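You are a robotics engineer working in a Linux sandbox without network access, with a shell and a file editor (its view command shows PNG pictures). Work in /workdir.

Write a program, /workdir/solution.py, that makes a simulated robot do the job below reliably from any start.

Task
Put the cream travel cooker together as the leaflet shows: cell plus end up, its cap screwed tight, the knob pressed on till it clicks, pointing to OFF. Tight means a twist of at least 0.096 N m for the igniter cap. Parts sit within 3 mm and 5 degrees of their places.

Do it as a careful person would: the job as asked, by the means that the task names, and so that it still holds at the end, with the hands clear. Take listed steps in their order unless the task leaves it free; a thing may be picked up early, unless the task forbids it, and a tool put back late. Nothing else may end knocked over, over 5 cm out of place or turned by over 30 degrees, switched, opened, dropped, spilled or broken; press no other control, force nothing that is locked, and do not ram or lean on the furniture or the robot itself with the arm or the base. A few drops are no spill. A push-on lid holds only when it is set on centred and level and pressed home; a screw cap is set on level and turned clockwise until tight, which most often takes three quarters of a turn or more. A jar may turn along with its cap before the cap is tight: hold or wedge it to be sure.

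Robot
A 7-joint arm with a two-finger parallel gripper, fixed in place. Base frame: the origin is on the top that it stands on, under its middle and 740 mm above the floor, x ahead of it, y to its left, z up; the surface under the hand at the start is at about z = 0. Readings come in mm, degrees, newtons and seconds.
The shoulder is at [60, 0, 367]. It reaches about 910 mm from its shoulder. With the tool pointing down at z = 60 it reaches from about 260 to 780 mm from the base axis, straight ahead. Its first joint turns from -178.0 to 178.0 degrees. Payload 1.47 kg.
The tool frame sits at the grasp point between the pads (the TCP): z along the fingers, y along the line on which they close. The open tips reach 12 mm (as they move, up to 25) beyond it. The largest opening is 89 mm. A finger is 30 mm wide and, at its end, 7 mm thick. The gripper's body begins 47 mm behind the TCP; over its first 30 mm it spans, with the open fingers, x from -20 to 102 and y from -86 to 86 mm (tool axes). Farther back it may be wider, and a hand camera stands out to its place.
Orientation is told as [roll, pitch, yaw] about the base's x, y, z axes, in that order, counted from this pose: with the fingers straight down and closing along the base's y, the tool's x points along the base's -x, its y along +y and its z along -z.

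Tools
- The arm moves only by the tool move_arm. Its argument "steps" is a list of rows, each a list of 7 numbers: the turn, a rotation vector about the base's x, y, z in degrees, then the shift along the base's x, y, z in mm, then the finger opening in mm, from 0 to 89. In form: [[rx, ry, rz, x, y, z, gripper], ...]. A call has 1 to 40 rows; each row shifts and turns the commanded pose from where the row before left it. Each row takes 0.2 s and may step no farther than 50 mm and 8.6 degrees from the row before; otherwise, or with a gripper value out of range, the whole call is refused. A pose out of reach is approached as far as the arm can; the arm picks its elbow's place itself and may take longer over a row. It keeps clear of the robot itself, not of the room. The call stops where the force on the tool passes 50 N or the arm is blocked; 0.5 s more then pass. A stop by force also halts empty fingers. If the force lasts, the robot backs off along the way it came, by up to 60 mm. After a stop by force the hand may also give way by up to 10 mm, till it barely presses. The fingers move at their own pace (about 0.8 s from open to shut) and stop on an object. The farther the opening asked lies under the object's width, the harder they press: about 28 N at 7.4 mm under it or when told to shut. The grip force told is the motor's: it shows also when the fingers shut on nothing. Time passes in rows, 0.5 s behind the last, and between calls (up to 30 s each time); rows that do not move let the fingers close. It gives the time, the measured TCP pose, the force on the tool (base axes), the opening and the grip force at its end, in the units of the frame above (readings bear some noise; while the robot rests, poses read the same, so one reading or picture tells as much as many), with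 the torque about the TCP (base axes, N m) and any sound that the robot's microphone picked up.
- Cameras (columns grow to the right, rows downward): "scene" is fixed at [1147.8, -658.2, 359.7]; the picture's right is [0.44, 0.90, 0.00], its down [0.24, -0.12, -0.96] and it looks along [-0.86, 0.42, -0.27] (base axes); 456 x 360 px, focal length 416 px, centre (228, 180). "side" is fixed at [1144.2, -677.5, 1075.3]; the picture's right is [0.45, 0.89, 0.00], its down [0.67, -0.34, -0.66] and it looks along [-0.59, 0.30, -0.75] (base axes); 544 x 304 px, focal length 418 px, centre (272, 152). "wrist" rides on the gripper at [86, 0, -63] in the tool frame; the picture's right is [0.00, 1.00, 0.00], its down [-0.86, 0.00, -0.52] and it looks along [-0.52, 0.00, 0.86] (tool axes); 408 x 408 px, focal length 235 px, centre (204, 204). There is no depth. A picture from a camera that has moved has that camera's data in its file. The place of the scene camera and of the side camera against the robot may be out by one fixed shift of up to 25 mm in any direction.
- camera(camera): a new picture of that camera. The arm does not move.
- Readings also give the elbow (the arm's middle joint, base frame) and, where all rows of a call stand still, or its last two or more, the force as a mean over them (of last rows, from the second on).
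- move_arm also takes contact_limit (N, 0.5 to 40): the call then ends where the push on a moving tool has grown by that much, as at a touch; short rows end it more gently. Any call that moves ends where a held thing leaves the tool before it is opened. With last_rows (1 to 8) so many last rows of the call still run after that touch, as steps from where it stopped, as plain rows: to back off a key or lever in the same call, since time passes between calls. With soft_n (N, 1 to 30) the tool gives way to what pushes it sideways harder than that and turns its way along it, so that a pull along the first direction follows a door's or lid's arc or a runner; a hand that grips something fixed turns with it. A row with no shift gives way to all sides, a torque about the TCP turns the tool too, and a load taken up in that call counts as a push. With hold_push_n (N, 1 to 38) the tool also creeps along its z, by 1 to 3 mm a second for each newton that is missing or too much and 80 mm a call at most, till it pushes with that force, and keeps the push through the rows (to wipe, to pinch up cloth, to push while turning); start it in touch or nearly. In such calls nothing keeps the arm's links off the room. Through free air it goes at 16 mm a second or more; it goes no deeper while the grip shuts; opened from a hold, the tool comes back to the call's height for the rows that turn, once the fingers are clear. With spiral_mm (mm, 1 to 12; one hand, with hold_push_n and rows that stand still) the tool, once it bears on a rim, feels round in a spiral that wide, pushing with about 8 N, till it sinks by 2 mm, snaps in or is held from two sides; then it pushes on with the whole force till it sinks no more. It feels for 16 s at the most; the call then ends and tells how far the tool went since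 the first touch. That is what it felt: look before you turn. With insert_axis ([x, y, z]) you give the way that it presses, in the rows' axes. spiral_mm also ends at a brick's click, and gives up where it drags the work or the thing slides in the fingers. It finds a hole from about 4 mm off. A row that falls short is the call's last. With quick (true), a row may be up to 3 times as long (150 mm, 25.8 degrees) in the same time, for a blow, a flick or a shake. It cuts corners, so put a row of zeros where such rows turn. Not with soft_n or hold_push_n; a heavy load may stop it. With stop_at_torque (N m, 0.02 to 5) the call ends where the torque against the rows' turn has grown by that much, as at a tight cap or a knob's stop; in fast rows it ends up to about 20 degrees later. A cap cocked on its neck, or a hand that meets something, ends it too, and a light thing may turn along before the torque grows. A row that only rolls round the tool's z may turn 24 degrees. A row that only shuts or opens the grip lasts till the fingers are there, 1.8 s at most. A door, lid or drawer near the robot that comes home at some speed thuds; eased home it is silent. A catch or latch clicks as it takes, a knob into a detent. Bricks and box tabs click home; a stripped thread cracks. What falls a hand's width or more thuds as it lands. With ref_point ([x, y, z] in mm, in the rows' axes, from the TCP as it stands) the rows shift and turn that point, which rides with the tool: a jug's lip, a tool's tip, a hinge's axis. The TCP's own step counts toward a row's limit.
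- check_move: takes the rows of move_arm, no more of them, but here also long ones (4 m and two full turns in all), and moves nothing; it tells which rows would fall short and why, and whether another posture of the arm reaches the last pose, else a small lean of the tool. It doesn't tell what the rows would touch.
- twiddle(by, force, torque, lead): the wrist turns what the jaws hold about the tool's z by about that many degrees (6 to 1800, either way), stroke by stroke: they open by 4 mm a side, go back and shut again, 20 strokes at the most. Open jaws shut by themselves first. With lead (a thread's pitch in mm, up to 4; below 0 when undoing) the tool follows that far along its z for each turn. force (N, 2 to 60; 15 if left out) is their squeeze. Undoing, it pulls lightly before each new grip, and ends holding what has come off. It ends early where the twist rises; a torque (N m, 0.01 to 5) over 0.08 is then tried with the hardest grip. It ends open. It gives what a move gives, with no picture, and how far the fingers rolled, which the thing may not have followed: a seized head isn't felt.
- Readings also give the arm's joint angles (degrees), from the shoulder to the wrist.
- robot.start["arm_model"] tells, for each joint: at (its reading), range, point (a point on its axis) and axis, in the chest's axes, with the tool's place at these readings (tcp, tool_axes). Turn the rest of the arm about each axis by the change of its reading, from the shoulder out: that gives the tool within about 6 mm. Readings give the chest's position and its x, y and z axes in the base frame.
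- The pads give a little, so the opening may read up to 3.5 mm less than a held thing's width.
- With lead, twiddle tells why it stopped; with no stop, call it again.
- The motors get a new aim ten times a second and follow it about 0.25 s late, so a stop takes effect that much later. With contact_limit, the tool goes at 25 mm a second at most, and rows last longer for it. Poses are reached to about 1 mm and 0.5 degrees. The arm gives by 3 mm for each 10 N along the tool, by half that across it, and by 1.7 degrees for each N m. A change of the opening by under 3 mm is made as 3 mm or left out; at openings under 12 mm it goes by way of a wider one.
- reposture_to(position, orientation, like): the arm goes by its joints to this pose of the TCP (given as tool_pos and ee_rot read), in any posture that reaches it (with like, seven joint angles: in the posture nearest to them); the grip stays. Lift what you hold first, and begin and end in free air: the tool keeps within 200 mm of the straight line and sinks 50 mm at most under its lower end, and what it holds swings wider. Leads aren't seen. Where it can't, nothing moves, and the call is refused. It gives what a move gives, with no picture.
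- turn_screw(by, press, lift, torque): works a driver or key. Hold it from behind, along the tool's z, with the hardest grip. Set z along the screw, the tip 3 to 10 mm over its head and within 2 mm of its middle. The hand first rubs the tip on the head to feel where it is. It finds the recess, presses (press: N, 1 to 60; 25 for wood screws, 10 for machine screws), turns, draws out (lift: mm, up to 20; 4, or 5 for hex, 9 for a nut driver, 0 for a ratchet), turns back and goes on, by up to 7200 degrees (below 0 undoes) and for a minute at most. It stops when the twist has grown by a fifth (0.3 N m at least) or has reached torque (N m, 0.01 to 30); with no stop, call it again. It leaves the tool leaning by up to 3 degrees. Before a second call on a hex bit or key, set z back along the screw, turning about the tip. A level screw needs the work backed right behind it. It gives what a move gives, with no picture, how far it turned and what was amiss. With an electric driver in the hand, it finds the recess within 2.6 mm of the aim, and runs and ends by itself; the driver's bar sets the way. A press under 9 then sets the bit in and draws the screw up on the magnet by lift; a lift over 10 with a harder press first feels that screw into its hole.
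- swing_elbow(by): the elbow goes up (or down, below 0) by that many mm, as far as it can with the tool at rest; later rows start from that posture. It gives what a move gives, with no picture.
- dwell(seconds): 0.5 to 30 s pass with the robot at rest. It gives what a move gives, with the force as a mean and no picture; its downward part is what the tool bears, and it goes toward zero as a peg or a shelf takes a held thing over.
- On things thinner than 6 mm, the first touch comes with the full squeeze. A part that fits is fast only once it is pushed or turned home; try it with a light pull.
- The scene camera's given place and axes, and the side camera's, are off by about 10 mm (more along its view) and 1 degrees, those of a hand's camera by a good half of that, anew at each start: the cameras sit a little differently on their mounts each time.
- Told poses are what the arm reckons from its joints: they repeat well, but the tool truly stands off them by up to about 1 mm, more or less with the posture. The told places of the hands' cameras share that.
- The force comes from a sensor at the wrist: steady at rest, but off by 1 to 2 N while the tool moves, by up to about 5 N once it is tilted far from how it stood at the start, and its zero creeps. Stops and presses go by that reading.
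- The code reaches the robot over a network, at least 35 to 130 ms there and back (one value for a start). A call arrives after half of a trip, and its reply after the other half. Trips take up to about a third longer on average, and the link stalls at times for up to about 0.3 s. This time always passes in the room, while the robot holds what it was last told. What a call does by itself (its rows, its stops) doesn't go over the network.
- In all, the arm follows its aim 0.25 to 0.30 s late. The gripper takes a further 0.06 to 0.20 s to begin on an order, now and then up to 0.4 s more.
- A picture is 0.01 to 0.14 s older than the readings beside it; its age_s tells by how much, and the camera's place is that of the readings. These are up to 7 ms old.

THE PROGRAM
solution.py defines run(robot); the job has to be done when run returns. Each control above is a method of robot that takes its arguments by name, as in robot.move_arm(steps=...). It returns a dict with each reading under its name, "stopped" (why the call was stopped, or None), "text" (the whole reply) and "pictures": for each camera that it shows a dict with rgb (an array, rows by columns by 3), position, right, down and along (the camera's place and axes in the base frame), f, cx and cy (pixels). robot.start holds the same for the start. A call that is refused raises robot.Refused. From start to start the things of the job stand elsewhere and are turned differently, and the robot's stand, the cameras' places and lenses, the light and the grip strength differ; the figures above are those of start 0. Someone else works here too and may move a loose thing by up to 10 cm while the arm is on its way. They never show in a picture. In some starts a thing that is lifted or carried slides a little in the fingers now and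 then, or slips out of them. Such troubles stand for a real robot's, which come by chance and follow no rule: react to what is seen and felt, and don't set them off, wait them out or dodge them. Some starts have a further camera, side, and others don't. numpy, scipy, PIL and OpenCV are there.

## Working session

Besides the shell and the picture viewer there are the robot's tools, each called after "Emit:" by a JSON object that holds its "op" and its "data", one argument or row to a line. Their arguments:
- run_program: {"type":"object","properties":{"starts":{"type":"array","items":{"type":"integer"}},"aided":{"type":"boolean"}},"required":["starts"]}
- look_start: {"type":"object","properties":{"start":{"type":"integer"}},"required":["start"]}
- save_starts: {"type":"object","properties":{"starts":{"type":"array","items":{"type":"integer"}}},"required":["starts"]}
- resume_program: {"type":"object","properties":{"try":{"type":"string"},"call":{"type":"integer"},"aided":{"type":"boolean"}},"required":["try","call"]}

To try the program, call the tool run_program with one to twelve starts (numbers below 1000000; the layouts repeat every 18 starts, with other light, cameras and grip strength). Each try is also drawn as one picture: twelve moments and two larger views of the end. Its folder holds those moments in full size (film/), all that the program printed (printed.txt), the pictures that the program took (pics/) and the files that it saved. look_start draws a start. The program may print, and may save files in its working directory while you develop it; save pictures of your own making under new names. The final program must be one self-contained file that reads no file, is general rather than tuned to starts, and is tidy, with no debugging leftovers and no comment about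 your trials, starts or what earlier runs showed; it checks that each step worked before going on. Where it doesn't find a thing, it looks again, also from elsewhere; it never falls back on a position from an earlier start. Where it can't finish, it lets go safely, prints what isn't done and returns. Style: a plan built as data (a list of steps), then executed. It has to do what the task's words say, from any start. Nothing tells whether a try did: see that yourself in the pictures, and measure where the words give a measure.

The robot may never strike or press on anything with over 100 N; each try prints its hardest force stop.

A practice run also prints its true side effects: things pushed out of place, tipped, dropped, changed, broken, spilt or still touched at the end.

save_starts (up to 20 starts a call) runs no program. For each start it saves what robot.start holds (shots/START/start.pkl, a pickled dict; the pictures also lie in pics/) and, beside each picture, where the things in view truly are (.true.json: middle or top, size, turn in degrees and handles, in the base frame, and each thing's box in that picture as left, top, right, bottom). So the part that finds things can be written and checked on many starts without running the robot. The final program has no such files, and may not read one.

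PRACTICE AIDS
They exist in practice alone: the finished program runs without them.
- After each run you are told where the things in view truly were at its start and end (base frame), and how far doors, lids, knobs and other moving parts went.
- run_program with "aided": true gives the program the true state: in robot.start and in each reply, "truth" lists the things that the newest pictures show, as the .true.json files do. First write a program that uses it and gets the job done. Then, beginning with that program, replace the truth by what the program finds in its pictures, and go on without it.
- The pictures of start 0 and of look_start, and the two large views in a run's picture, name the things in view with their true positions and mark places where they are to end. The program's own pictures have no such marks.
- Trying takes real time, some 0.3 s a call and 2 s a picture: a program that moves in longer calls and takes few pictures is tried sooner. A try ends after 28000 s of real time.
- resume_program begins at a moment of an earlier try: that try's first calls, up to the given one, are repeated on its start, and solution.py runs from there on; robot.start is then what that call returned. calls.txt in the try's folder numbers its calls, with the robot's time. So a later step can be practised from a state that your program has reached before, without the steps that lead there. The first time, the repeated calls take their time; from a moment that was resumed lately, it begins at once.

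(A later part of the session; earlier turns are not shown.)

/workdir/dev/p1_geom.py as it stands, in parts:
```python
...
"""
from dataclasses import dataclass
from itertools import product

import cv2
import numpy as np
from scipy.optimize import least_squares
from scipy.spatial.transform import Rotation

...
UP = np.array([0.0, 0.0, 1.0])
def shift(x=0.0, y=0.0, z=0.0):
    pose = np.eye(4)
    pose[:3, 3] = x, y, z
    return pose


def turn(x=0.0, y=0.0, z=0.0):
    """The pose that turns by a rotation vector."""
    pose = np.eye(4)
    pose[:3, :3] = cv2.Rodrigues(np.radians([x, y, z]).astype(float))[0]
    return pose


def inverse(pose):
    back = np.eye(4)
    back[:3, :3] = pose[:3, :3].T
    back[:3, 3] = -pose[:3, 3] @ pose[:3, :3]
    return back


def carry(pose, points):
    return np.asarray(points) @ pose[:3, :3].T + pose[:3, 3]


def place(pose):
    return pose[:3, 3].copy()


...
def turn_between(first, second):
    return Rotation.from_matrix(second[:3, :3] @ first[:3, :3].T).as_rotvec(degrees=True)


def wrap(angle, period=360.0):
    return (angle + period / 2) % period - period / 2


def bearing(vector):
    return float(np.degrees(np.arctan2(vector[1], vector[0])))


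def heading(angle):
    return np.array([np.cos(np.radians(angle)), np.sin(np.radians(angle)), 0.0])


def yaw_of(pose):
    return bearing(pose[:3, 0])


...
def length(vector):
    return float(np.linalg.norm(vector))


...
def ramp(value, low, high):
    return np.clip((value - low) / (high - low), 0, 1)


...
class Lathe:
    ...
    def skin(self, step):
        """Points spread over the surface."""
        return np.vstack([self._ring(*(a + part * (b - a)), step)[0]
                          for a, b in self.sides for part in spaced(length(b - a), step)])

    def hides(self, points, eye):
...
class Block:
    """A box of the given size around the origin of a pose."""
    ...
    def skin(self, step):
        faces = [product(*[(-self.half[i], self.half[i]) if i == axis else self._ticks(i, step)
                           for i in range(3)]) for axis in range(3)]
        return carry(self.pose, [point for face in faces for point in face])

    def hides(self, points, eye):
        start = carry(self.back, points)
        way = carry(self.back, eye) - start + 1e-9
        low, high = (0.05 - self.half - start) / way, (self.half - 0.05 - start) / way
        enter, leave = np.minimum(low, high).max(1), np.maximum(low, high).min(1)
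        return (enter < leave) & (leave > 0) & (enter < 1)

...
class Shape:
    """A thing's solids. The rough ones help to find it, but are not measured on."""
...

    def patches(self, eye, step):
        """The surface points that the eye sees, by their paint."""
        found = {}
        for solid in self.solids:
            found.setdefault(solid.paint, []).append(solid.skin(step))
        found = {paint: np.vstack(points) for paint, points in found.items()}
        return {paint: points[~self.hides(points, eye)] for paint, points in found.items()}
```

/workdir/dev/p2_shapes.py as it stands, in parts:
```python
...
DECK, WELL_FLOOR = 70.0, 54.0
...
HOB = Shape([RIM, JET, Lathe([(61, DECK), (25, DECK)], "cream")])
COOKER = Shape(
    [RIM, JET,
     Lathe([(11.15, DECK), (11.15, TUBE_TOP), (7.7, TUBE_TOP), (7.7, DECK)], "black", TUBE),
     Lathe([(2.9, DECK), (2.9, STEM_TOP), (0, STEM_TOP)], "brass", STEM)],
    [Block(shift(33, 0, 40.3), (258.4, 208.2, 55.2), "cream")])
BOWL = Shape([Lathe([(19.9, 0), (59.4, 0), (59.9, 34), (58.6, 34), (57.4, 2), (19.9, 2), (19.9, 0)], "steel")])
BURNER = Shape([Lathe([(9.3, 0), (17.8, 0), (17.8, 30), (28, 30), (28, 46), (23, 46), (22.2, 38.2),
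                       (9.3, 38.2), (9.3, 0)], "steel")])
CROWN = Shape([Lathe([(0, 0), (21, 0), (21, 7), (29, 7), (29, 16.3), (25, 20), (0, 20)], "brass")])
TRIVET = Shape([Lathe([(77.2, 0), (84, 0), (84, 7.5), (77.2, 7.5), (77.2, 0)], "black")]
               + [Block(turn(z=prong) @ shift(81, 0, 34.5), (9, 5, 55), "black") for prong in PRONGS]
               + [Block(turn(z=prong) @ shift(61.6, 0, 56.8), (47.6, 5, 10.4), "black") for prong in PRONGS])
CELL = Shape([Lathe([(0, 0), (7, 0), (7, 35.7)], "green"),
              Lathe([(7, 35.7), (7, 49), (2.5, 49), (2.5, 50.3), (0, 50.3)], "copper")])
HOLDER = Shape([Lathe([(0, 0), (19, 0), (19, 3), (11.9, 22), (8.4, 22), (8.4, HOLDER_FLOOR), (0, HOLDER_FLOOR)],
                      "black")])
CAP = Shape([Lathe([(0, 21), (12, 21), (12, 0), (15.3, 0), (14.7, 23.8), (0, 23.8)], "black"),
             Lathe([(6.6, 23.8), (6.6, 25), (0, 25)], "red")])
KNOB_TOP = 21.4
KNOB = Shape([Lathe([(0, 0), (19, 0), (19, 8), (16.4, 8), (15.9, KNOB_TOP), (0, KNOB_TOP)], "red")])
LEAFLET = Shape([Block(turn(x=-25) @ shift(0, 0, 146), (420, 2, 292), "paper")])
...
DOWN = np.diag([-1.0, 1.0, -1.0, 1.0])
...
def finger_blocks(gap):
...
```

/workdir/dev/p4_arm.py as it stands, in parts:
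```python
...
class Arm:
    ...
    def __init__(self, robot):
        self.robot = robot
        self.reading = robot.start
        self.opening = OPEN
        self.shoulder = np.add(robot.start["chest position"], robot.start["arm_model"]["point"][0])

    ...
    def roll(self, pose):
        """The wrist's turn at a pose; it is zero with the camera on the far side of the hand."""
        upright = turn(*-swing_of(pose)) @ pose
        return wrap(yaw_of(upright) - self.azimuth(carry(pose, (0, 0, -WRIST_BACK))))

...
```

View /tmp/a.png

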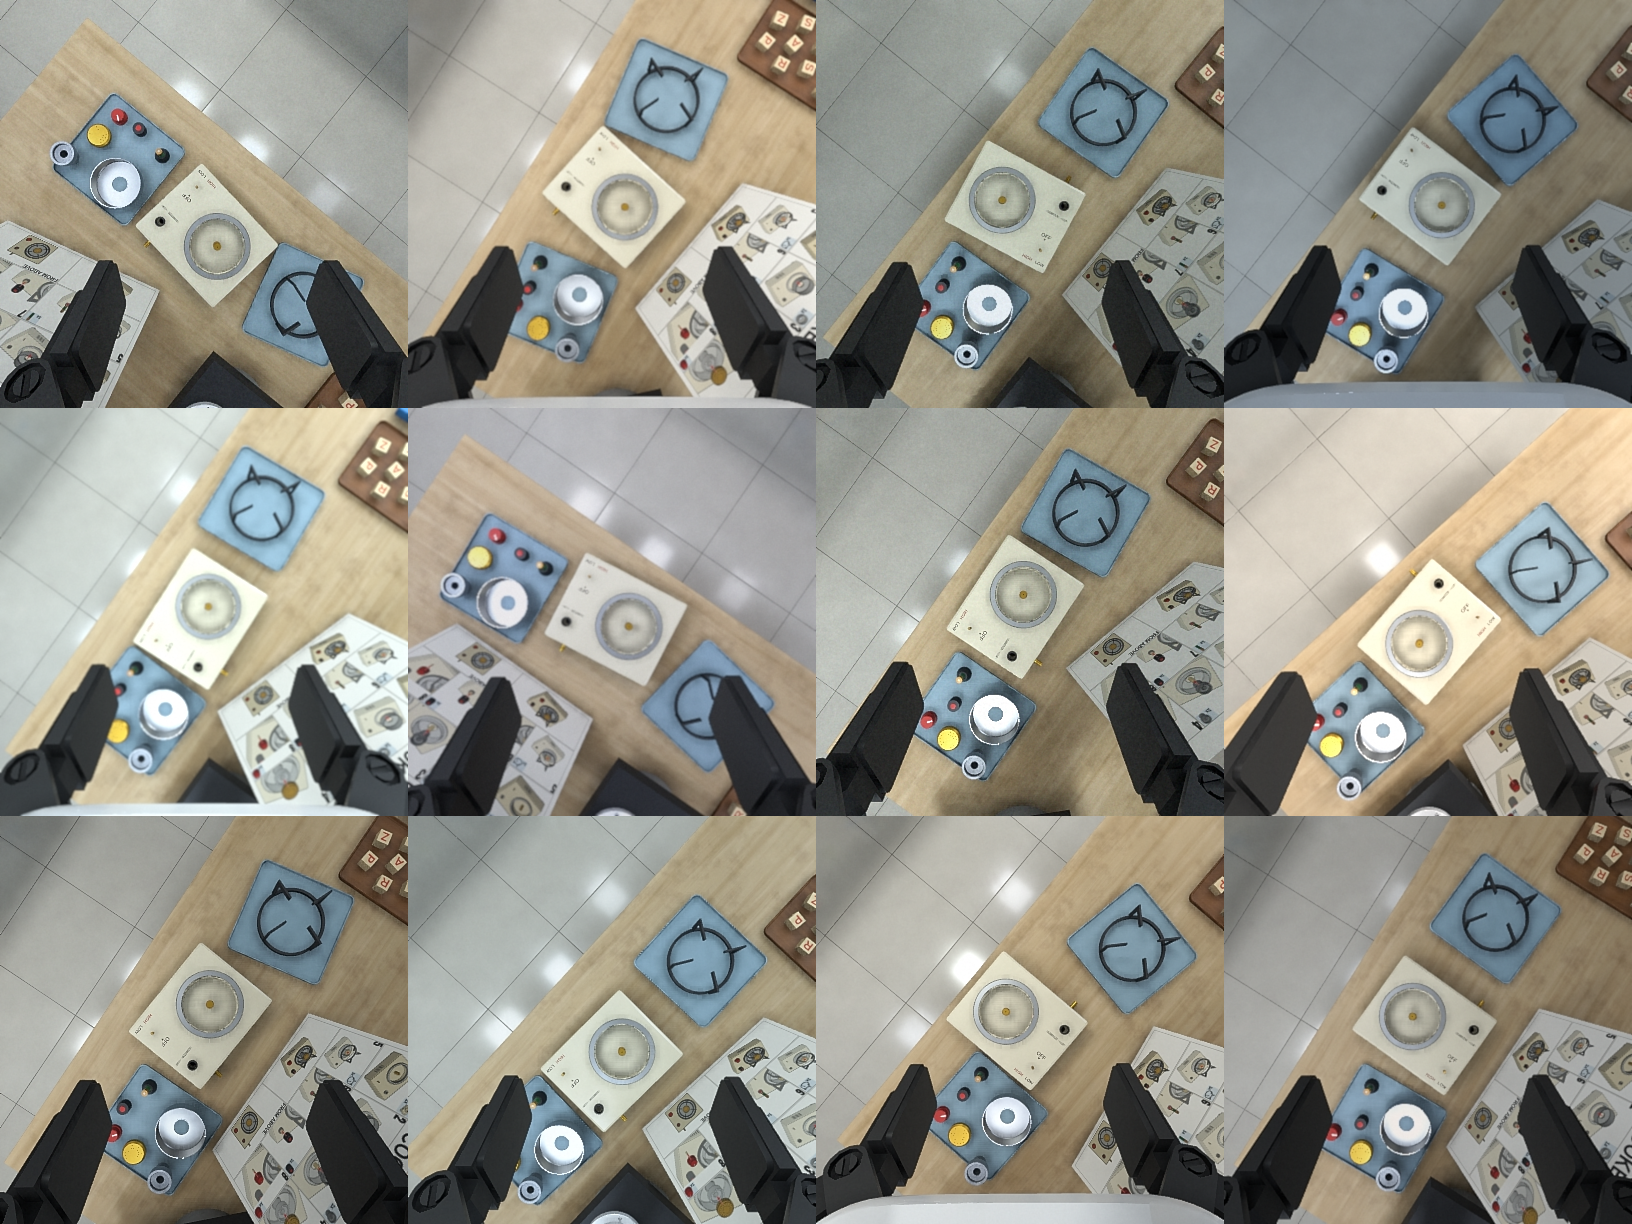

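View /tmp/b.png

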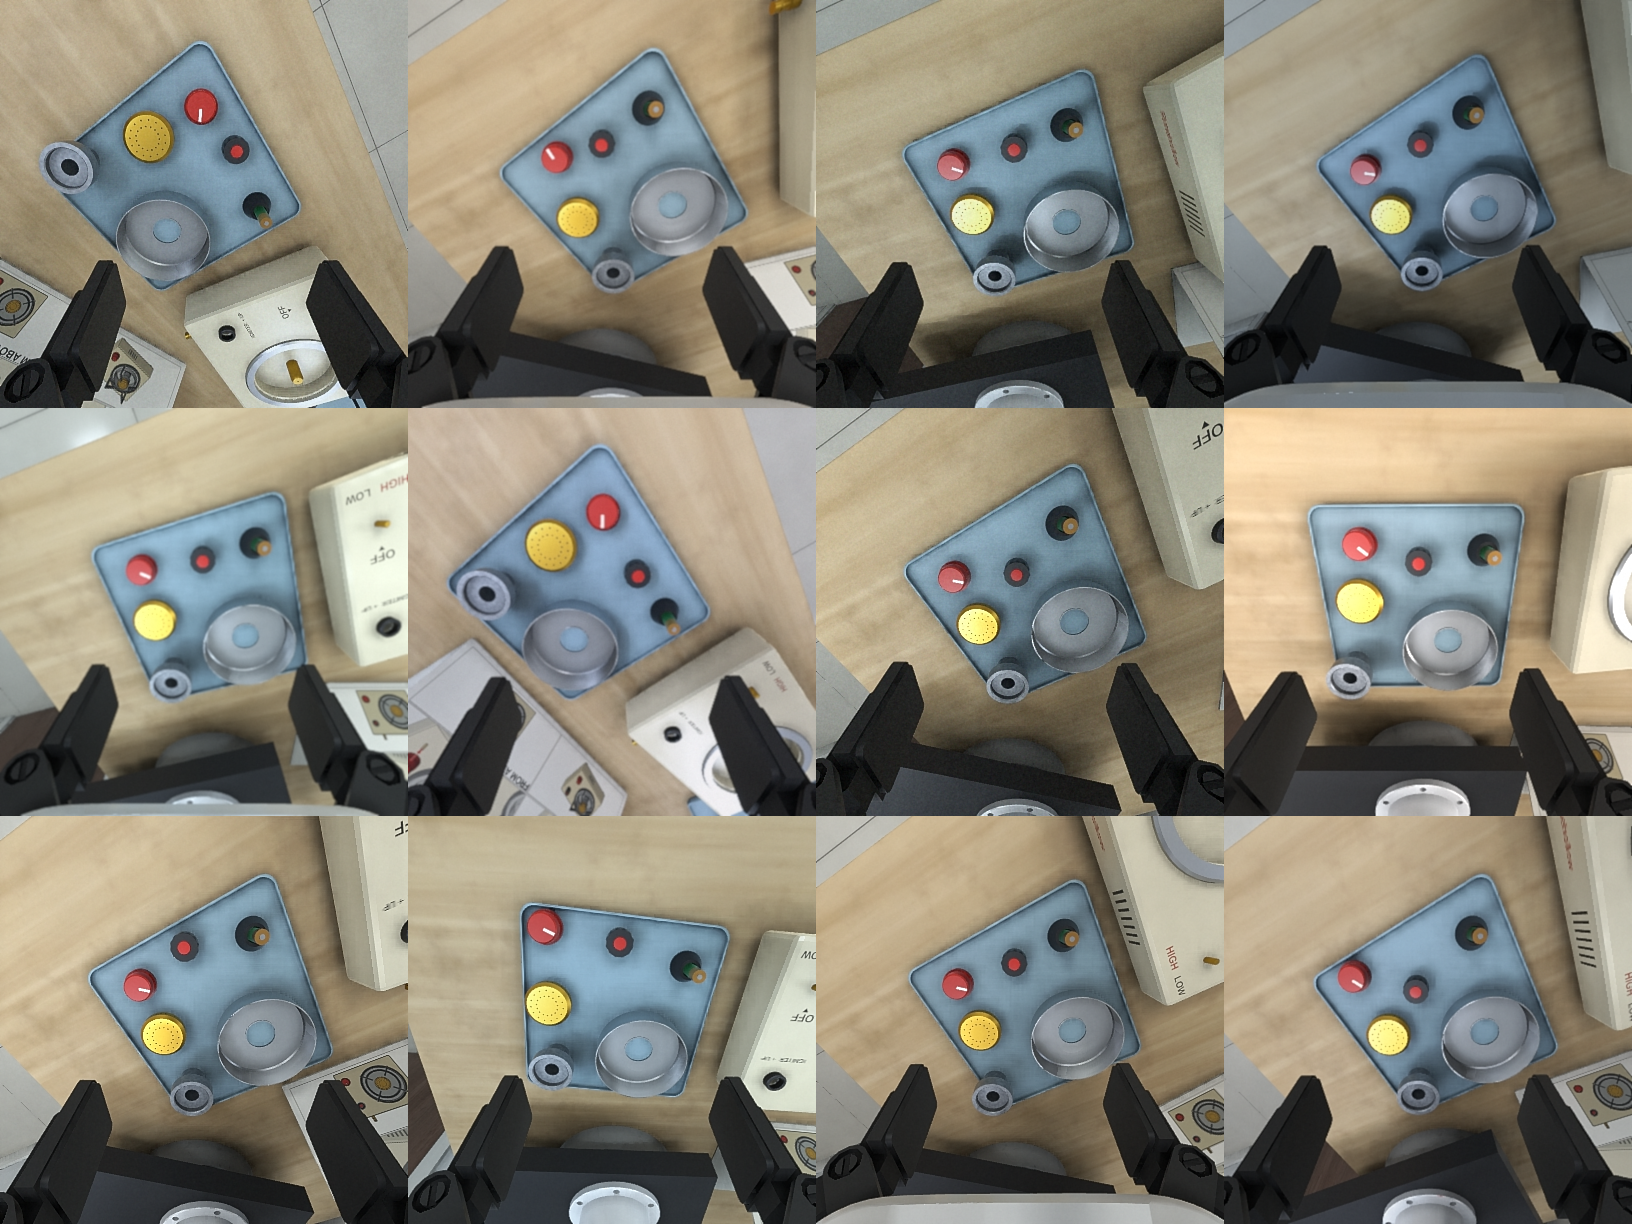

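```bash
cd /workdir; cat > dev/p3_vision.py <<'E'
# ---------------------------------------------------------------- seeing

DIRECTIONS = 12
FIXED = 1e-3


class Mount:
    """How the hand camera truly sits, against its told place."""

    def __init__(self):
        self.offset = np.eye(4)


def paint_maps(image):
    """For each paint, how well every pixel fits it."""
    red, green, blue = np.moveaxis(image, 2, 0)
    value = image.max(2) + 10
    light = value / np.percentile(value, 70)
    warm, ruddy, yellow = (red - blue) / value, (red - green) / value, (green - blue) / value
    return {
        "red": ramp(ruddy, 0.2, 0.35) * ramp(yellow, 0.2, 0.1),
        "brass": ramp(np.minimum(warm, yellow), 0.24, 0.36),
        "copper": ramp(warm, 0.1, 0.3),
        "green": ramp(np.minimum(-ruddy, yellow), 0.03, 0.15),
        "black": ramp(light, 0.65, 0.45) * ramp(warm, 0.3, 0.15),
        "steel": ramp(warm, 0.16, 0.08) * ramp(light, 0.2, 0.35),
        "cream": ramp(light, 0.5, 0.7) * ramp(warm, -0.04, 0.02) * ramp(ruddy, 0.13, 0.08),
        "paper": ramp(light, 0.5, 0.65) * ramp(np.abs(warm), 0.2, 0.13),
        "wood": ramp(warm, 0.12, 0.2) * ramp(ruddy, 0.02, 0.05),
    }


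def edge_maps(image):
    """For each direction, how clearly an edge lies across it at every pixel."""
    gx, gy = cv2.Sobel(image, -1, 1, 0) / 8, cv2.Sobel(image, -1, 0, 1) / 8
    xx, xy, yy = (cv2.GaussianBlur(p.sum(2), (0, 0), 0.6) for p in (gx * gx, gx * gy, gy * gy))
    contrast = np.hypot(xx - yy, 2 * xy) / (0.04 * (cv2.blur(image.mean(2), (5, 5)) + 50)) ** 2
    normal = np.arctan2(2 * xy, xx - yy) / 2
    return [(contrast / (1 + contrast) * np.cos(normal - k * np.pi / DIRECTIONS) ** 12).astype(np.float32)
            for k in range(DIRECTIONS)]


class View:
    """A picture of the hand camera. `near` lists the shapes and poses of what rides with the hand."""

    def __init__(self, picture, mount, near):
        self.image = cv2.GaussianBlur(np.asarray(picture["rgb"], np.float32), (0, 0), 0.6)
        self.told = np.eye(4)
        self.told[:3] = np.transpose([picture[key] for key in ("right", "down", "along", "position")])
        self.focal = float(picture["f"])
        self.centre = np.array([picture["cx"], picture["cy"]]) - 0.5
        self.size = np.array(self.image.shape[1::-1])
        self.mount, self.near = mount, list(near)

    @property
    def camera(self):
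        return self.told @ self.mount.offset

    @cached_property
    def paints(self):
        return paint_maps(self.image)

    @cached_property
    def edges(self):
        return np.array(edge_maps(self.image))

    @cached_property
    def wide_edges(self):
        return np.array([cv2.blur(cv2.dilate(layer, np.ones((3, 3))), (3, 3)) for layer in self.edges])

    @cached_property
    def clear(self):
        """The pixels that look past the hand."""
        pixels = np.stack(np.meshgrid(*(np.arange(2, size, 4) for size in self.size)), -1)
        rays = np.c_[(pixels.reshape(-1, 2) - self.centre) / self.focal, np.ones(pixels[..., 0].size)]
        hidden = self.hidden(carry(self.camera, 400 * rays), self.near).reshape(pixels.shape[:2])
        clear = cv2.resize(hidden.astype(np.float32), tuple(self.size)) < 0.01
        clear[[0, -1]] = clear[:, [0, -1]] = False
        return clear

    def project(self, points):
        local = carry(inverse(self.camera), points)
        return self.focal * local[..., :2] / np.maximum(local[..., 2:], 1) + self.centre

    def cells(self, points):
        """Rows and columns of the pixels at which points lie, held to the picture's border."""
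        pixels = np.clip(np.rint(self.project(points)), 0, self.size - 1).astype(int)
        return pixels[..., 1], pixels[..., 0]

    def sample(self, pixels):
        return cv2.remap(self.image, pixels.astype(np.float32), None, cv2.INTER_CUBIC)

    def pixel_size(self, point):
        return length(point - place(self.camera)) / self.focal

    def hidden(self, points, things):
        hidden = np.zeros(len(points), bool)
        for shape, pose in things:
            back = inverse(pose)
            hidden |= shape.hides(carry(back, points), carry(back, place(self.camera)))
        return hidden

    def shows(self, points, others):
        pixels = self.project(points)
        return ((pixels > 5) & (pixels < self.size - 6)).all(1) & ~self.hidden(points, self.near + list(others))

    def outline(self, shape, pose, pixels_apart, rough):
        """A shape's edge points in the base frame, and their normals in the picture."""
        step = pixels_apart * self.pixel_size(carry(pose, shape.middle))
        points, ways = shape.edges(carry(inverse(pose), place(self.camera)), step, rough)
        along = self.project(carry(pose, points + 0.1 * ways)) - self.project(carry(pose, points))
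        along /= np.maximum(np.linalg.norm(along, axis=1, keepdims=True), 1e-9)
        return carry(pose, points), along[:, ::-1] * [1, -1]

    def patches(self, shape, pose):
        found = shape.patches(carry(inverse(pose), place(self.camera)))
        return {paint: carry(pose, points) for paint, points in found.items()}

    def match(self, shape, pose, others, reach):
        """Looks for an edge within reach of each outline point.

        Gives the points, how their pixels move along the normal as they shift, the misses and weights.
        """
        points, normals = self.outline(shape, pose, 3, rough=False)
        shown = self.shows(points, others)
        points, normals = points[shown], normals[shown]
        if not len(points):
            return points, points, np.zeros(0), np.zeros(0)
        offsets = np.arange(-reach - 1, reach + 1.01, 0.5)
        across = self.project(points)[:, None] + offsets[:, None] * normals[:, None]
        along = (normals[:, ::-1] * [1, -1])[:, None]
        profile = np.mean([self.sample(across + side * along) for side in (-1, 0, 1)], axis=0)
        slope = np.linalg.norm(profile[:, 2:] - profile[:, :-2], axis=2)
        before, here, after, offsets = slope[:, :-2], slope[:, 1:-1], slope[:, 2:], offsets[2:-2]
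        strength = np.where((here > before) & (here >= after) & (here > 5), here / (here + 15), 0)
        best = np.arange(len(points)), np.argmax(strength * np.exp(-1.5 * (offsets / reach) ** 2), axis=1)
        bend = np.minimum(before[best] - 2 * here[best] + after[best], -1e-6)
        miss = offsets[best[1]] + np.clip(0.25 * (before[best] - after[best]) / bend, -0.25, 0.25)
        local = carry(inverse(self.camera), points)
        pull = np.c_[normals, -(normals * local[:, :2]).sum(1) / local[:, 2]] * self.focal / local[:, 2:]
        return points, pull @ self.camera[:3, :3].T, miss, strength[best] / (1 + (3 * miss / reach) ** 2)

    def likeness(self, shape, pose, others=()):
        """How well the picture bears out a shape at a pose, from 0 to 1."""
        points, normals = self.outline(shape, pose, 3, rough=True)
        shown = self.shows(points, others)
        edges = self.edges[(direction_of(normals[shown]), *self.cells(points[shown]))]
        paints = [self.paints[paint][self.cells(patch[self.shows(patch, others)])]
                  for paint, patch in self.patches(shape, pose).items()]
        paints = [values.mean() for values in paints if len(values)] or [0]
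        return float(edges.sum() / max(len(edges), 0.25 * len(points), 1) * np.mean(paints))


def direction_of(normals):
    return np.rint(np.arctan2(normals[:, 1], normals[:, 0]) * DIRECTIONS / np.pi).astype(int) % DIRECTIONS


def grid(spans, step):
    """Offsets that fill a box of the given half sizes."""
    ticks = [step * np.arange(-int(span / step), int(span / step) + 1) for span in spans]
    return np.stack(np.meshgrid(*ticks), -1).reshape(-1, 3)


def search(view, shape, poses, offsets, others=(), keep=3):
    """Tries the shape at every pose shifted by every offset; gives the best few that lie apart."""

    def mean_over(maps, points, shifts, *layers):
        cells = view.cells(points + shifts[:, None])
        clear = view.clear[cells]
        return (maps[(*layers, *cells)] * clear).sum(1) / np.maximum(clear.sum(1), max(0.5 * len(points), 1))

    pixel = view.pixel_size(carry(poses[0], shape.middle))
    tiles = np.unique(np.rint(offsets / (70 * pixel)), axis=0, return_inverse=True)[1].ravel()
    found = []
    for pose, tile in product(poses, range(tiles.max() + 1)):
        shifts = offsets[tiles == tile]
        pose, shifts = shift(*shifts.mean(0)) @ pose, shifts - shifts.mean(0)
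        patches = {paint: patch[~view.hidden(patch, others)] for paint, patch in view.patches(shape, pose).items()}
        paint = np.mean([mean_over(view.paints[paint], patch, shifts)
                         for paint, patch in patches.items() if len(patch)] or [np.zeros(len(shifts))], axis=0)
        shifts, paint = shifts[paint > 0.25], paint[paint > 0.25]
        if len(shifts):
            points, normals = view.outline(shape, pose, max(3, shape.radius / pixel / 7), rough=True)
            shown = ~view.hidden(points, others)
            score = paint * mean_over(view.wide_edges, points[shown], shifts, direction_of(normals[shown]))
            found.append((score.max(), shift(*shifts[score.argmax()]) @ pose))
    best, marks = [], shape.cloud[::len(shape.cloud) // 8]
    for _, pose in sorted(found, key=lambda entry: -entry[0]):
        if all(np.abs(carry(pose, marks) - carry(other, marks)).max() > 4 * pixel for other in best):
            best.append(pose)
        if len(best) == keep:
            break
    return best


def nudged(pose, pivot, change):
    """A pose shifted, and turned about a pivot."""
    return shift(*(pivot + change[:3])) @ turn(*change[3:]) @ shift(*-pivot) @ pose


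def leverage(points, pull, pivot):
    return np.c_[pull, np.radians(np.cross(points - pivot, pull))]


def fit(views, shape, pose, slack, others=(), axes=np.eye(3), reaches=(4, 3, 2, 1.5, 1.5)):
    """Draws a shape onto its edges. Slack is how far it may shift along the axes and turn about them."""
    basis = np.kron(np.eye(2), axes)
    stiffness, moved = 1 / np.square(slack), np.zeros(6)
    for reach in reaches:
        pivot = carry(pose, shape.middle)
        normal, gradient = np.diag(stiffness), -stiffness * moved
        for view in views:
            points, pull, miss, weight = view.match(shape, pose, others, reach)
            rates = leverage(points, pull, pivot) @ basis
            normal = normal + rates.T @ (rates * weight[:, None])
            gradient = gradient + rates.T @ (weight * miss)
        step = np.linalg.solve(normal, gradient)
        pose, moved = nudged(pose, pivot, basis @ step), moved + step
    return pose


def spot(view, shape, poses, offsets, slack, others=(), axes=np.eye(3), keep=3):
    """Searches and fits; gives the best pose and its likeness."""
    fitted = [fit([view], shape, pose, slack, others, axes)
              for pose in search(view, shape, poses, offsets, others, keep)]
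    return max(((pose, view.likeness(shape, pose, others)) for pose in fitted),
               key=lambda entry: entry[1], default=(poses[0], 0.0))


def calibrate(views, mount, cooker):
    """Finds the camera's mount and the cooker's pose together, from views all around the cooker."""
    seen = [spot(view, COOKER, [cooker], grid((24, 24, 20), 2.5 * view.pixel_size(carry(cooker, DECK * UP))),
                 (9, 9, 9, 0.5, 0.5, 3))[0] for view in views]
    system = np.vstack([np.c_[-view.camera[:3, :3], np.eye(3)[:, :2]] for view in views])
    guess = np.linalg.lstsq(system, np.concatenate([place(pose) for pose in seen]), rcond=None)[0]
    mount.offset = mount.offset @ shift(*guess[:3])
    cooker = shift(*guess[3:]) @ turn(z=bearing(sum(pose[:3, 0] for pose in seen)))
    stiffness = np.diag(1 / np.square([9, 9, 0.02, FIXED, FIXED, 3, 9, 9, 9, 1, 1, 1]))
    for reach in (6, 5, 4, 3, 3, 2, 2, 1.5, 1.5, 1.5):
        normal, gradient = stiffness, np.zeros(12)
        for view in views:
            points, pull, miss, weight = view.match(COOKER, cooker, (), reach)
            rates = np.c_[leverage(points, pull, place(cooker)),
                          -leverage(points, pull, place(view.camera)) @ np.kron(np.eye(2), view.camera[:3, :3])]
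            normal = normal + rates.T @ (rates * weight[:, None])
            gradient = gradient + rates.T @ (weight * miss)
        step = np.linalg.solve(normal, gradient)
        cooker = nudged(cooker, place(cooker), step[:6])
        mount.offset = mount.offset @ shift(*step[6:9]) @ turn(*step[9:])
    return cooker


def spot_cooker(view, around, span):
    """Finds the hob within a span of a point, then the way the cooker is turned about it."""
    flat = (9, 9, FIXED, FIXED, FIXED, 5)
    start = shift(around[0], around[1])
    step = 2 * view.pixel_size(carry(start, DECK * UP))
    found = [spot(view, COOKER, [hob @ turn(z=yaw) for yaw in range(0, 360, 3)], grid((step, step, 0), step), flat)
             for hob in search(view, HOB, [start], grid((span, span, 0), step), keep=2)]
    return max(found, key=lambda entry: entry[1], default=(start, 0.0))


def aim_pointer(view, knob):
    """Turns the knob's pose about its axis so that its y runs along the white pointer; None if unseen."""
    angles = np.arange(360.0)
    spokes = np.array([[radius * heading(angle) + KNOB_TOP * UP for radius in range(7, 15)] for angle in angles])
    points = carry(knob, spokes)
    shown = view.shows(points.reshape(-1, 3), ()).reshape(points.shape[:2])
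    white = view.sample(view.project(points))[..., 1:].mean(2)
    white = np.where(shown, white, np.median(white)).mean(1)
    ridge = white - np.maximum(np.roll(white, 22), np.roll(white, -22))
    if ridge.max() < 20:
        return None
    around = np.arange(-22, 23) + int(ridge.argmax())
    bright = white[around % 360] - np.linspace(*white[around[[0, -1]] % 360], len(around))
    return knob @ turn(z=np.average(around, weights=np.maximum(bright - 0.3 * bright.max(), 0)) - 90)


E
python3 - <<'E'
import re
p='/workdir/dev/p1_geom.py';s=open(p).read()
s=s.replace("from dataclasses import dataclass\n","from dataclasses import dataclass\nfrom functools import cached_property\n").replace("from scipy.optimize import least_squares\n","")
s=s[:s.index("    def patches(self, eye, step)")]+'''    def patches(self, eye):
        """The surface points that the eye sees, by their paint."""
        return {paint: points[~self.hides(points, eye)] for paint, points in self.samples.items()}

    @cached_property
    def samples(self):
        """A scatter of surface points for each paint."""
        found = {}
        for solid in self.solids:
            found.setdefault(solid.paint, []).append(solid.skin(self.radius / 20))
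        return {paint: np.random.default_rng(0).permutation(np.vstack(points))[:120]
                for paint, points in found.items()}


'''
open(p,'w').write(s)
E
cat > dev/off.py <<'E'
import glob,os,pickle,time,sys
exec(''.join(open(f).read() for f in sorted(glob.glob('/workdir/dev/p[0-9]_*.py'))))
np.set_printoptions(precision=2,suppress=True,linewidth=200)
NAMES=dict(bowl='steel spill bowl',burner='grey burner',crown='brass flame crown',trivet='black trivet',cell='igniter cell',cap='igniter cap',knob='red gas knob',cooker='cream travel cooker',leaflet='cooker leaflet',holder='cell holder')
def load(f,mount):
    o=pickle.load(open(f,'rb'));tool=shift(*o['tool'][0]);tool[:3,:3]=Rotation.from_euler('xyz',o['tool'][1],degrees=True).as_matrix();tool=tool@DOWN
    v=View(o['pic'],mount,[(Shape(finger_blocks(o['tool'][2])),tool)]);v.truth=o.get('truth');v.tool=tool;v.o=o;return v
def tpose(v,k):
    t=v.truth[NAMES[k]];p=shift(*t['centre'][:2],t['foot_top_z'][0])@turn(z=t['yaw'])
    return p@shift(-33,-11,0) if k=='cooker' else p@shift(0,-96,0) if k=='leaflet' else p
def draw(v,things,sc=2,others=()):
    im=cv2.resize(np.clip(v.image,0,255).astype(np.uint8)[...,::-1],None,fx=sc,fy=sc,interpolation=cv2.INTER_CUBIC).copy()
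    for sh,p in things:
        P,n=v.outline(sh,p,3,True);ok=v.shows(P,others)
        for u,k in zip(v.project(P),ok):
            u=np.rint((u+.5)*sc-.5).astype(int)
            if (u>=0).all() and (u<408*sc).all(): im[u[1],u[0]]=(0,255,0) if k else (255,0,255)
    return im
E
cat > /tmp/t1.py <<'E'
exec(open('/workdir/dev/off.py').read())
for d in sorted(glob.glob('runs/00[89]_*/')):
    m=Mount();t0=time.time();o=[]
    for n in ('first','over'):
        v=load(d+n+'.pkl',m);c,q=spot_cooker(v,place(v.camera),450);T=tpose(v,'cooker');o+=['%.2f %.0f %.1f'%(q,length(place(c)-place(T)),wrap(yaw_of(c)-yaw_of(T)))]
    t1=time.time();vs=[load(d+f'cal{k}.pkl',m) for k in range(6)]
    c=calibrate(vs,m,c);pickle.dump((m.offset,c),open(d+'mount.p','wb'))
    print(d[9:-1],o,place(c)-place(T),'%.1f'%wrap(yaw_of(c)-yaw_of(T)),place(m.offset),turn_between(np.eye(4),m.offset),np.array([v.likeness(COOKER,c) for v in vs]),np.array([length(place(fit([v],COOKER,c,(9,9,FIXED,FIXED,FIXED,3)))-place(c)) for v in vs]),'%.1f %.1f'%(t1-t0,time.time()-t1))
E
python3 /tmp/t1.py
```

```text
start0 ['0.16 339 27.7', '0.64 6 -0.7'] [-1.25  1.2  -0.  ] -0.8 [-7.15 -0.73 -1.67] [0.5  0.53 0.23] [0.72 0.71 0.7  0.74 0.75 0.78] [0.28 0.1  0.06 0.12 0.15 0.34] 4.4 3.3
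start1 ['0.52 10 -0.5', '0.50 7 -0.2'] [ 0.42  1.62 -0.  ] -1.4 [ 1.43  4.6  -2.76] [-0.09 -0.62  1.26] [0.64 0.65 0.58 0.66 0.65 0.63] [0.11 0.1  0.14 0.03 0.14 0.17] 4.1 3.0
start2 ['0.55 6 0.9', '0.57 5 0.8'] [-8.84 -4.76  0.  ] -0.0 [-3.43 -3.7   1.94] [-0.12 -0.23  1.02] [0.1  0.03 0.03 0.02 0.02 0.01] [0.41 0.15 0.43 0.2  0.35 0.39] 4.0 3.1
start3 ['0.44 11 -0.2', '0.42 7 0.4'] [-0.48  0.17 -0.  ] 2.0 [-2.68  2.28 -7.37] [-0.62  1.18 -1.45] [0.63 0.59 0.56 0.54 0.6  0.55] [0.05 0.17 0.17 0.05 0.23 0.21] 4.0 2.9
start12 ['0.44 7 -0.0', '0.45 7 -0.3'] [-1.63 -0.99 -0.  ] -1.5 [ 2.94 -0.28 -9.87] [ 0.67 -0.9   1.04] [0.56 0.63 0.61 0.7  0.61 0.62] [0.19 0.06 0.15 0.09 0.11 0.27] 4.0 2.9
start14 ['0.49 5 0.8', '0.49 4 -0.2'] [-1.19  0.74 -0.  ] -1.2 [ 0.55 -4.3   2.57] [-0.15 -0.61  1.23] [0.63 0.69 0.6  0.63 0.67 0.64] [0.18 0.13 0.08 0.07 0.04 0.15] 3.9 3.1
start16 ['0.62 3 0.1', '0.59 5 0.1'] [ 1.8  -0.18 -0.  ] 0.3 [1.84 0.8  0.05] [-0.16  0.05 -0.2 ] [0.77 0.68 0.72 0.74 0.73 0.72] [0.35 0.06 0.15 0.1  0.07 0.27] 4.0 3.1
start33 ['0.53 10 0.4', '0.49 10 0.1'] [-0.09 -1.73 -0.  ] 0.3 [ 6.33 -1.77  6.03] [-0.54  0.46  0.39] [0.68 0.68 0.66 0.67 0.57 0.65] [0.13 0.1  0.05 0.05 0.1  0.34] 3.9 3.1
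start5 ['0.60 4 -1.0', '0.60 2 -0.3'] [ 1.62 -0.53  0.  ] 1.8 [-6.07 -1.15  6.82] [ 0.06  1.36 -1.73] [0.77 0.71 0.71 0.69 0.71 0.76] [0.18 0.09 0.14 0.08 0.21 0.3 ] 4.2 3.1
start6 ['0.41 12 -0.2', '0.57 9 -1.0'] [ 0.12 -0.61  0.  ] 1.3 [-6.39 -3.55 -2.83] [-0.91  0.6  -1.8 ] [0.68 0.68 0.76 0.73 0.74 0.74] [0.12 0.05 0.05 0.15 0.1  0.11] 4.0 3.2
start8 ['0.60 4 0.2', '0.57 2 0.7'] [-0.86 -0.63  0.  ] 0.7 [ -1.34   1.36 -11.06] [-0.3   0.56 -0.55] [0.74 0.72 0.77 0.74 0.73 0.79] [0.13 0.2  0.11 0.13 0.03 0.05] 4.0 3.2
start9 ['0.63 1 0.4', '0.57 3 0.8'] [ 0.88 -3.72  0.  ] -3.9 [8.12 0.47 1.45] [ 0.38 -2.26  3.9 ] [0.73 0.74 0.75 0.63 0.72 0.73] [0.21 0.07 0.07 0.06 0.07 0.12] 4.1 3.3
```

```bash
cd /workdir; cat > /tmp/t2.py <<'E'
exec(open('/workdir/dev/off.py').read())
SH=dict(bowl=BOWL,burner=BURNER,crown=CROWN,trivet=TRIVET,cell=CELL,holder=HOLDER,cap=CAP,knob=KNOB)
for d in sorted(glob.glob('runs/00[89]_*/')):
    if 'start2/' in d: continue
    m=Mount();v=load(d+'over.pkl',m);c,q=spot_cooker(v,place(v.camera),450);T=tpose(v,'cooker')
    vs=[load(d+f'cal{k}.pkl',m) for k in range(6)]+[v];c=calibrate(vs,m,c);pickle.dump((m.offset,c),open(d+'mount.p','wb'))
    print(d[9:-1],place(c)-place(T),'%.1f'%wrap(yaw_of(c)-yaw_of(T)),place(m.offset),turn_between(np.eye(4),m.offset))
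    for n,span in (('over',480),('tray',220)):
        v=load(d+n+'.pkl',m);o=[];t0=time.time()
        for k,sh in SH.items():
            if n=='tray' and k=='trivet': continue
            T=tpose(v,k if k!='holder' else 'cell');mid=place(v.tool) if n=='tray' else place(c)
            if k=='holder':T=shift(0,0,-4)@T
            st=shift(mid[0],mid[1],T[2,3]);G=grid((span,span,0),2*v.pixel_size(place(st)))
            ps=[st@turn(z=y) for y in (range(0,90,5) if k=='trivet' else [0])]
            near=np.linalg.norm(G+place(st)-place(T),axis=1)<25
            p,q=spot(v,sh,ps,G[near],(9,9,FIXED,FIXED,FIXED,5));p2,q2=spot(v,sh,ps,G[~near],(2,2,FIXED,FIXED,FIXED,5))
            o+=['%s %.2f/%.2f %.1f'%(k,q,q2,length(place(p)-place(T)))]
            if k=='knob' and n=='tray': o+=['%.1f'%wrap(yaw_of(aim_pointer(v,p))-yaw_of(T))]
        print('   ',' | '.join(o),'%.1fs'%(time.time()-t0))
E
python3 /tmp/t2.py
```

```text
start0 [-1.24  1.15  0.01] -0.8 [-7.27 -0.8  -1.67] [0.48 0.57 0.16]
    bowl 0.84/0.47 2.1 | burner 0.67/0.33 2.1 | crown 0.67/0.09 2.4 | trivet 0.73/0.22 3.2 | cell 0.18/0.29 3.6 | holder 0.34/0.30 1.8 | cap 0.72/0.23 2.1 | knob 0.61/0.05 2.3 5.6s
    bowl 0.70/0.19 0.8 | burner 0.71/0.22 0.9 | crown 0.67/0.07 1.6 | cell 0.32/0.19 1.7 | holder 0.60/0.30 1.6 | cap 0.72/0.25 1.3 | knob 0.85/0.06 1.4 | -1.1 2.2s
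start1 [1.27 0.94 0.  ] 0.4 [-1.2   4.48 -2.73] [-0.12  0.31 -0.26]
    bowl 0.75/0.38 2.3 | burner 0.62/0.48 1.8 | crown 0.59/0.10 1.1 | trivet 0.47/0.06 1.4 | cell 0.10/0.30 2.7 | holder 0.32/0.27 0.2 | cap 0.69/0.22 1.0 | knob 0.00/0.06 368.4 5.3s
    bowl 0.62/0.22 0.8 | burner 0.66/0.23 1.2 | crown 0.71/0.05 1.5 | cell 0.49/0.27 1.2 | holder 0.39/0.27 1.0 | cap 0.67/0.20 1.4 | knob 0.70/0.08 0.9 | 0.8 2.0s
start3 [-1.65  0.73  0.  ] -0.1 [ 0.58  2.36 -7.38] [-0.6   0.08  0.33]
    bowl 0.79/0.43 2.3 | burner 0.62/0.32 8.7 | crown 0.33/0.05 2.6 | trivet 0.61/0.06 3.2 | cell 0.10/0.27 4.2 | holder 0.27/0.27 0.6 | cap 0.46/0.18 2.0 | knob 0.51/0.04 3.5 4.9s
    bowl 0.77/0.25 1.2 | burner 0.67/0.26 1.5 | crown 0.54/0.05 0.8 | cell 0.44/0.21 1.6 | holder 0.41/0.34 1.7 | cap 0.60/0.21 1.4 | knob 0.40/0.06 1.2 | -0.5 1.9s
start12 [-0.71 -0.65  0.  ] 0.1 [ 0.29 -0.34 -9.88] [ 0.67 -0.06 -0.34]
    bowl 0.76/0.41 4.0 | burner 0.66/0.42 2.4 | crown 0.61/0.05 0.6 | trivet 0.38/0.23 0.8 | cell 0.13/0.23 1.7 | holder 0.39/0.27 2.7 | cap 0.59/0.23 1.4 | knob 0.00/0.05 383.8 5.3s
    bowl 0.62/0.24 1.0 | burner 0.66/0.23 1.9 | crown 0.64/0.05 1.3 | cell 0.48/0.23 1.3 | holder 0.40/0.24 1.7 | cap 0.66/0.23 1.3 | knob 0.69/0.05 1.4 | -1.1 2.1s
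start14 [-0.91  0.15  0.01] -0.1 [-1.05 -4.3   2.58] [-0.15 -0.07  0.33]
    bowl 0.77/0.45 2.9 | burner 0.68/0.37 0.8 | crown 0.31/0.00 1.6 | trivet 0.63/0.22 2.4 | cell 0.10/0.28 3.5 | holder 0.20/0.20 1.1 | cap 0.63/0.33 0.6 | knob 0.47/0.09 0.9 6.0s
    bowl 0.61/0.23 0.9 | burner 0.68/0.19 0.8 | crown 0.59/0.07 1.0 | cell 0.23/0.17 0.2 | holder 0.53/0.28 0.4 | cap 0.64/0.24 0.5 | knob 0.80/0.05 0.2 | -0.6 2.2s
start16 [ 1.82 -0.13  0.01] 0.4 [1.69 0.74 0.05] [-0.18  0.11 -0.28]
    bowl 0.82/0.40 3.6 | burner 0.74/0.32 2.7 | crown 0.67/0.08 3.0 | trivet 0.68/0.07 1.9 | cell 0.19/0.24 1.0 | holder 0.34/0.25 3.2 | cap 0.60/0.23 1.7 | knob 0.54/0.05 2.1 5.6s
    bowl 0.70/0.26 2.5 | burner 0.69/0.22 2.3 | crown 0.71/0.06 2.3 | cell 0.59/0.16 1.4 | holder 0.44/0.29 1.5 | cap 0.75/0.41 1.4 | knob 0.60/0.06 1.7 | -0.7 2.3s
start33 [ 0.03 -1.67  0.01] 0.1 [ 6.67 -1.78  6.05] [-0.55  0.34  0.58]
    bowl 0.78/0.38 3.4 | burner 0.71/0.27 4.6 | crown 0.61/0.10 3.8 | trivet 0.57/0.21 3.9 | cell 0.19/0.21 2.1 | holder 0.42/0.32 3.6 | cap 0.73/0.24 3.3 | knob 0.48/0.07 3.1 6.4s
    bowl 0.70/0.27 2.7 | burner 0.63/0.26 2.9 | crown 0.66/0.06 1.6 | cell 0.51/0.20 2.1 | holder 0.44/0.26 2.6 | cap 0.76/0.23 1.5 | knob 0.72/0.03 1.9 | -2.5 2.2s
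start5 [ 0.99 -1.57  0.  ] -0.1 [-3.2  -1.35  6.73] [ 0.03  0.34 -0.04]
    bowl 0.78/0.41 2.6 | burner 0.77/0.38 2.1 | crown 0.76/0.07 2.3 | trivet 0.67/0.08 1.9 | cell 0.22/0.26 1.7 | holder 0.38/0.29 3.1 | cap 0.69/0.28 1.9 | knob 0.69/0.07 1.5 5.5s
    bowl 0.72/0.24 1.7 | burner 0.69/0.25 1.7 | crown 0.77/0.06 1.4 | cell 0.55/0.24 1.9 | holder 0.46/0.29 2.1 | cap 0.76/0.22 1.4 | knob 0.63/0.09 1.9 | -0.8 2.1s
start6 [-0.94 -0.93  0.  ] -0.5 [-3.5  -3.65 -2.9 ] [-0.89 -0.36 -0.27]
    bowl 0.82/0.47 1.7 | burner 0.74/0.46 1.3 | crown 0.00/0.21 405.5 | trivet 0.67/0.19 1.3 | cell 0.11/0.21 5.7 | holder 0.49/0.22 1.0 | cap 0.00/0.27 332.3 | knob 0.00/0.08 417.5 5.8s
    bowl 0.74/0.28 0.9 | burner 0.73/0.23 1.9 | crown 0.69/0.07 1.4 | cell 0.35/0.28 2.2 | holder 0.54/0.22 2.3 | cap 0.70/0.25 1.2 | knob 0.72/0.04 2.0 | -3.5 2.1s
start8 [-0.36 -0.88 -0.  ] -0.2 [  0.12   1.32 -11.06] [-0.31  0.09  0.23]
    bowl 0.84/0.42 0.6 | burner 0.71/0.32 0.8 | crown 0.73/0.08 1.7 | trivet 0.69/0.07 1.4 | cell 0.21/0.28 2.5 | holder 0.34/0.32 0.7 | cap 0.76/0.30 0.7 | knob 0.55/0.05 0.8 5.2s
    bowl 0.74/0.24 1.3 | burner 0.68/0.19 1.4 | crown 0.74/0.07 1.7 | cell 0.56/0.21 1.0 | holder 0.46/0.27 1.2 | cap 0.73/0.23 0.9 | knob 0.67/0.06 0.9 | -2.6 2.0s
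start9 [ 0.3  -1.14  0.01] 0.4 [1.82 0.11 1.27] [ 0.36 -0.07  0.22]
    bowl 0.83/0.46 2.4 | burner 0.68/0.32 2.4 | crown 0.65/0.07 2.1 | trivet 0.66/0.22 2.2 | cell 0.13/0.23 2.2 | holder 0.35/0.26 3.5 | cap 0.68/0.22 1.7 | knob 0.58/0.08 1.6 6.0s
    bowl 0.76/0.29 1.1 | burner 0.71/0.21 2.2 | crown 0.61/0.05 1.3 | cell 0.62/0.15 2.0 | holder 0.45/0.26 2.1 | cap 0.73/0.25 1.6 | knob 0.64/0.11 1.1 | -3.2 2.1s
```

```bash
cd /workdir; cat > /tmp/t3.py <<'E'
exec(open('/workdir/dev/off.py').read())
o=[]
ST=Shape([Block(shift(-35,0,85),(340,300,30),'black')])
for d,n in (('runs/009_start33/','tray'),('runs/009_start33/','first'),('runs/008_start0/','first')):
    m=Mount();m.offset,c=pickle.load(open(d+'mount.p','rb'));v=load(d+n+'.pkl',m)
    o.append(draw(v,[(ST,np.eye(4)),(LEAFLET,tpose(v,'leaflet'))],1.25)[:510,:510]);o[-1][~cv2.resize(v.clear.astype(np.uint8),(510,510)).astype(bool),2]=120
im=cv2.imread('shots/2/pics/000_scene.png')[0:130,190:290];o.append(cv2.resize(im,(392,510),interpolation=cv2.INTER_CUBIC))
cv2.imwrite('/tmp/a.png',np.hstack(o))
E
python3 /tmp/t3.py
```

```text
(no output)
```

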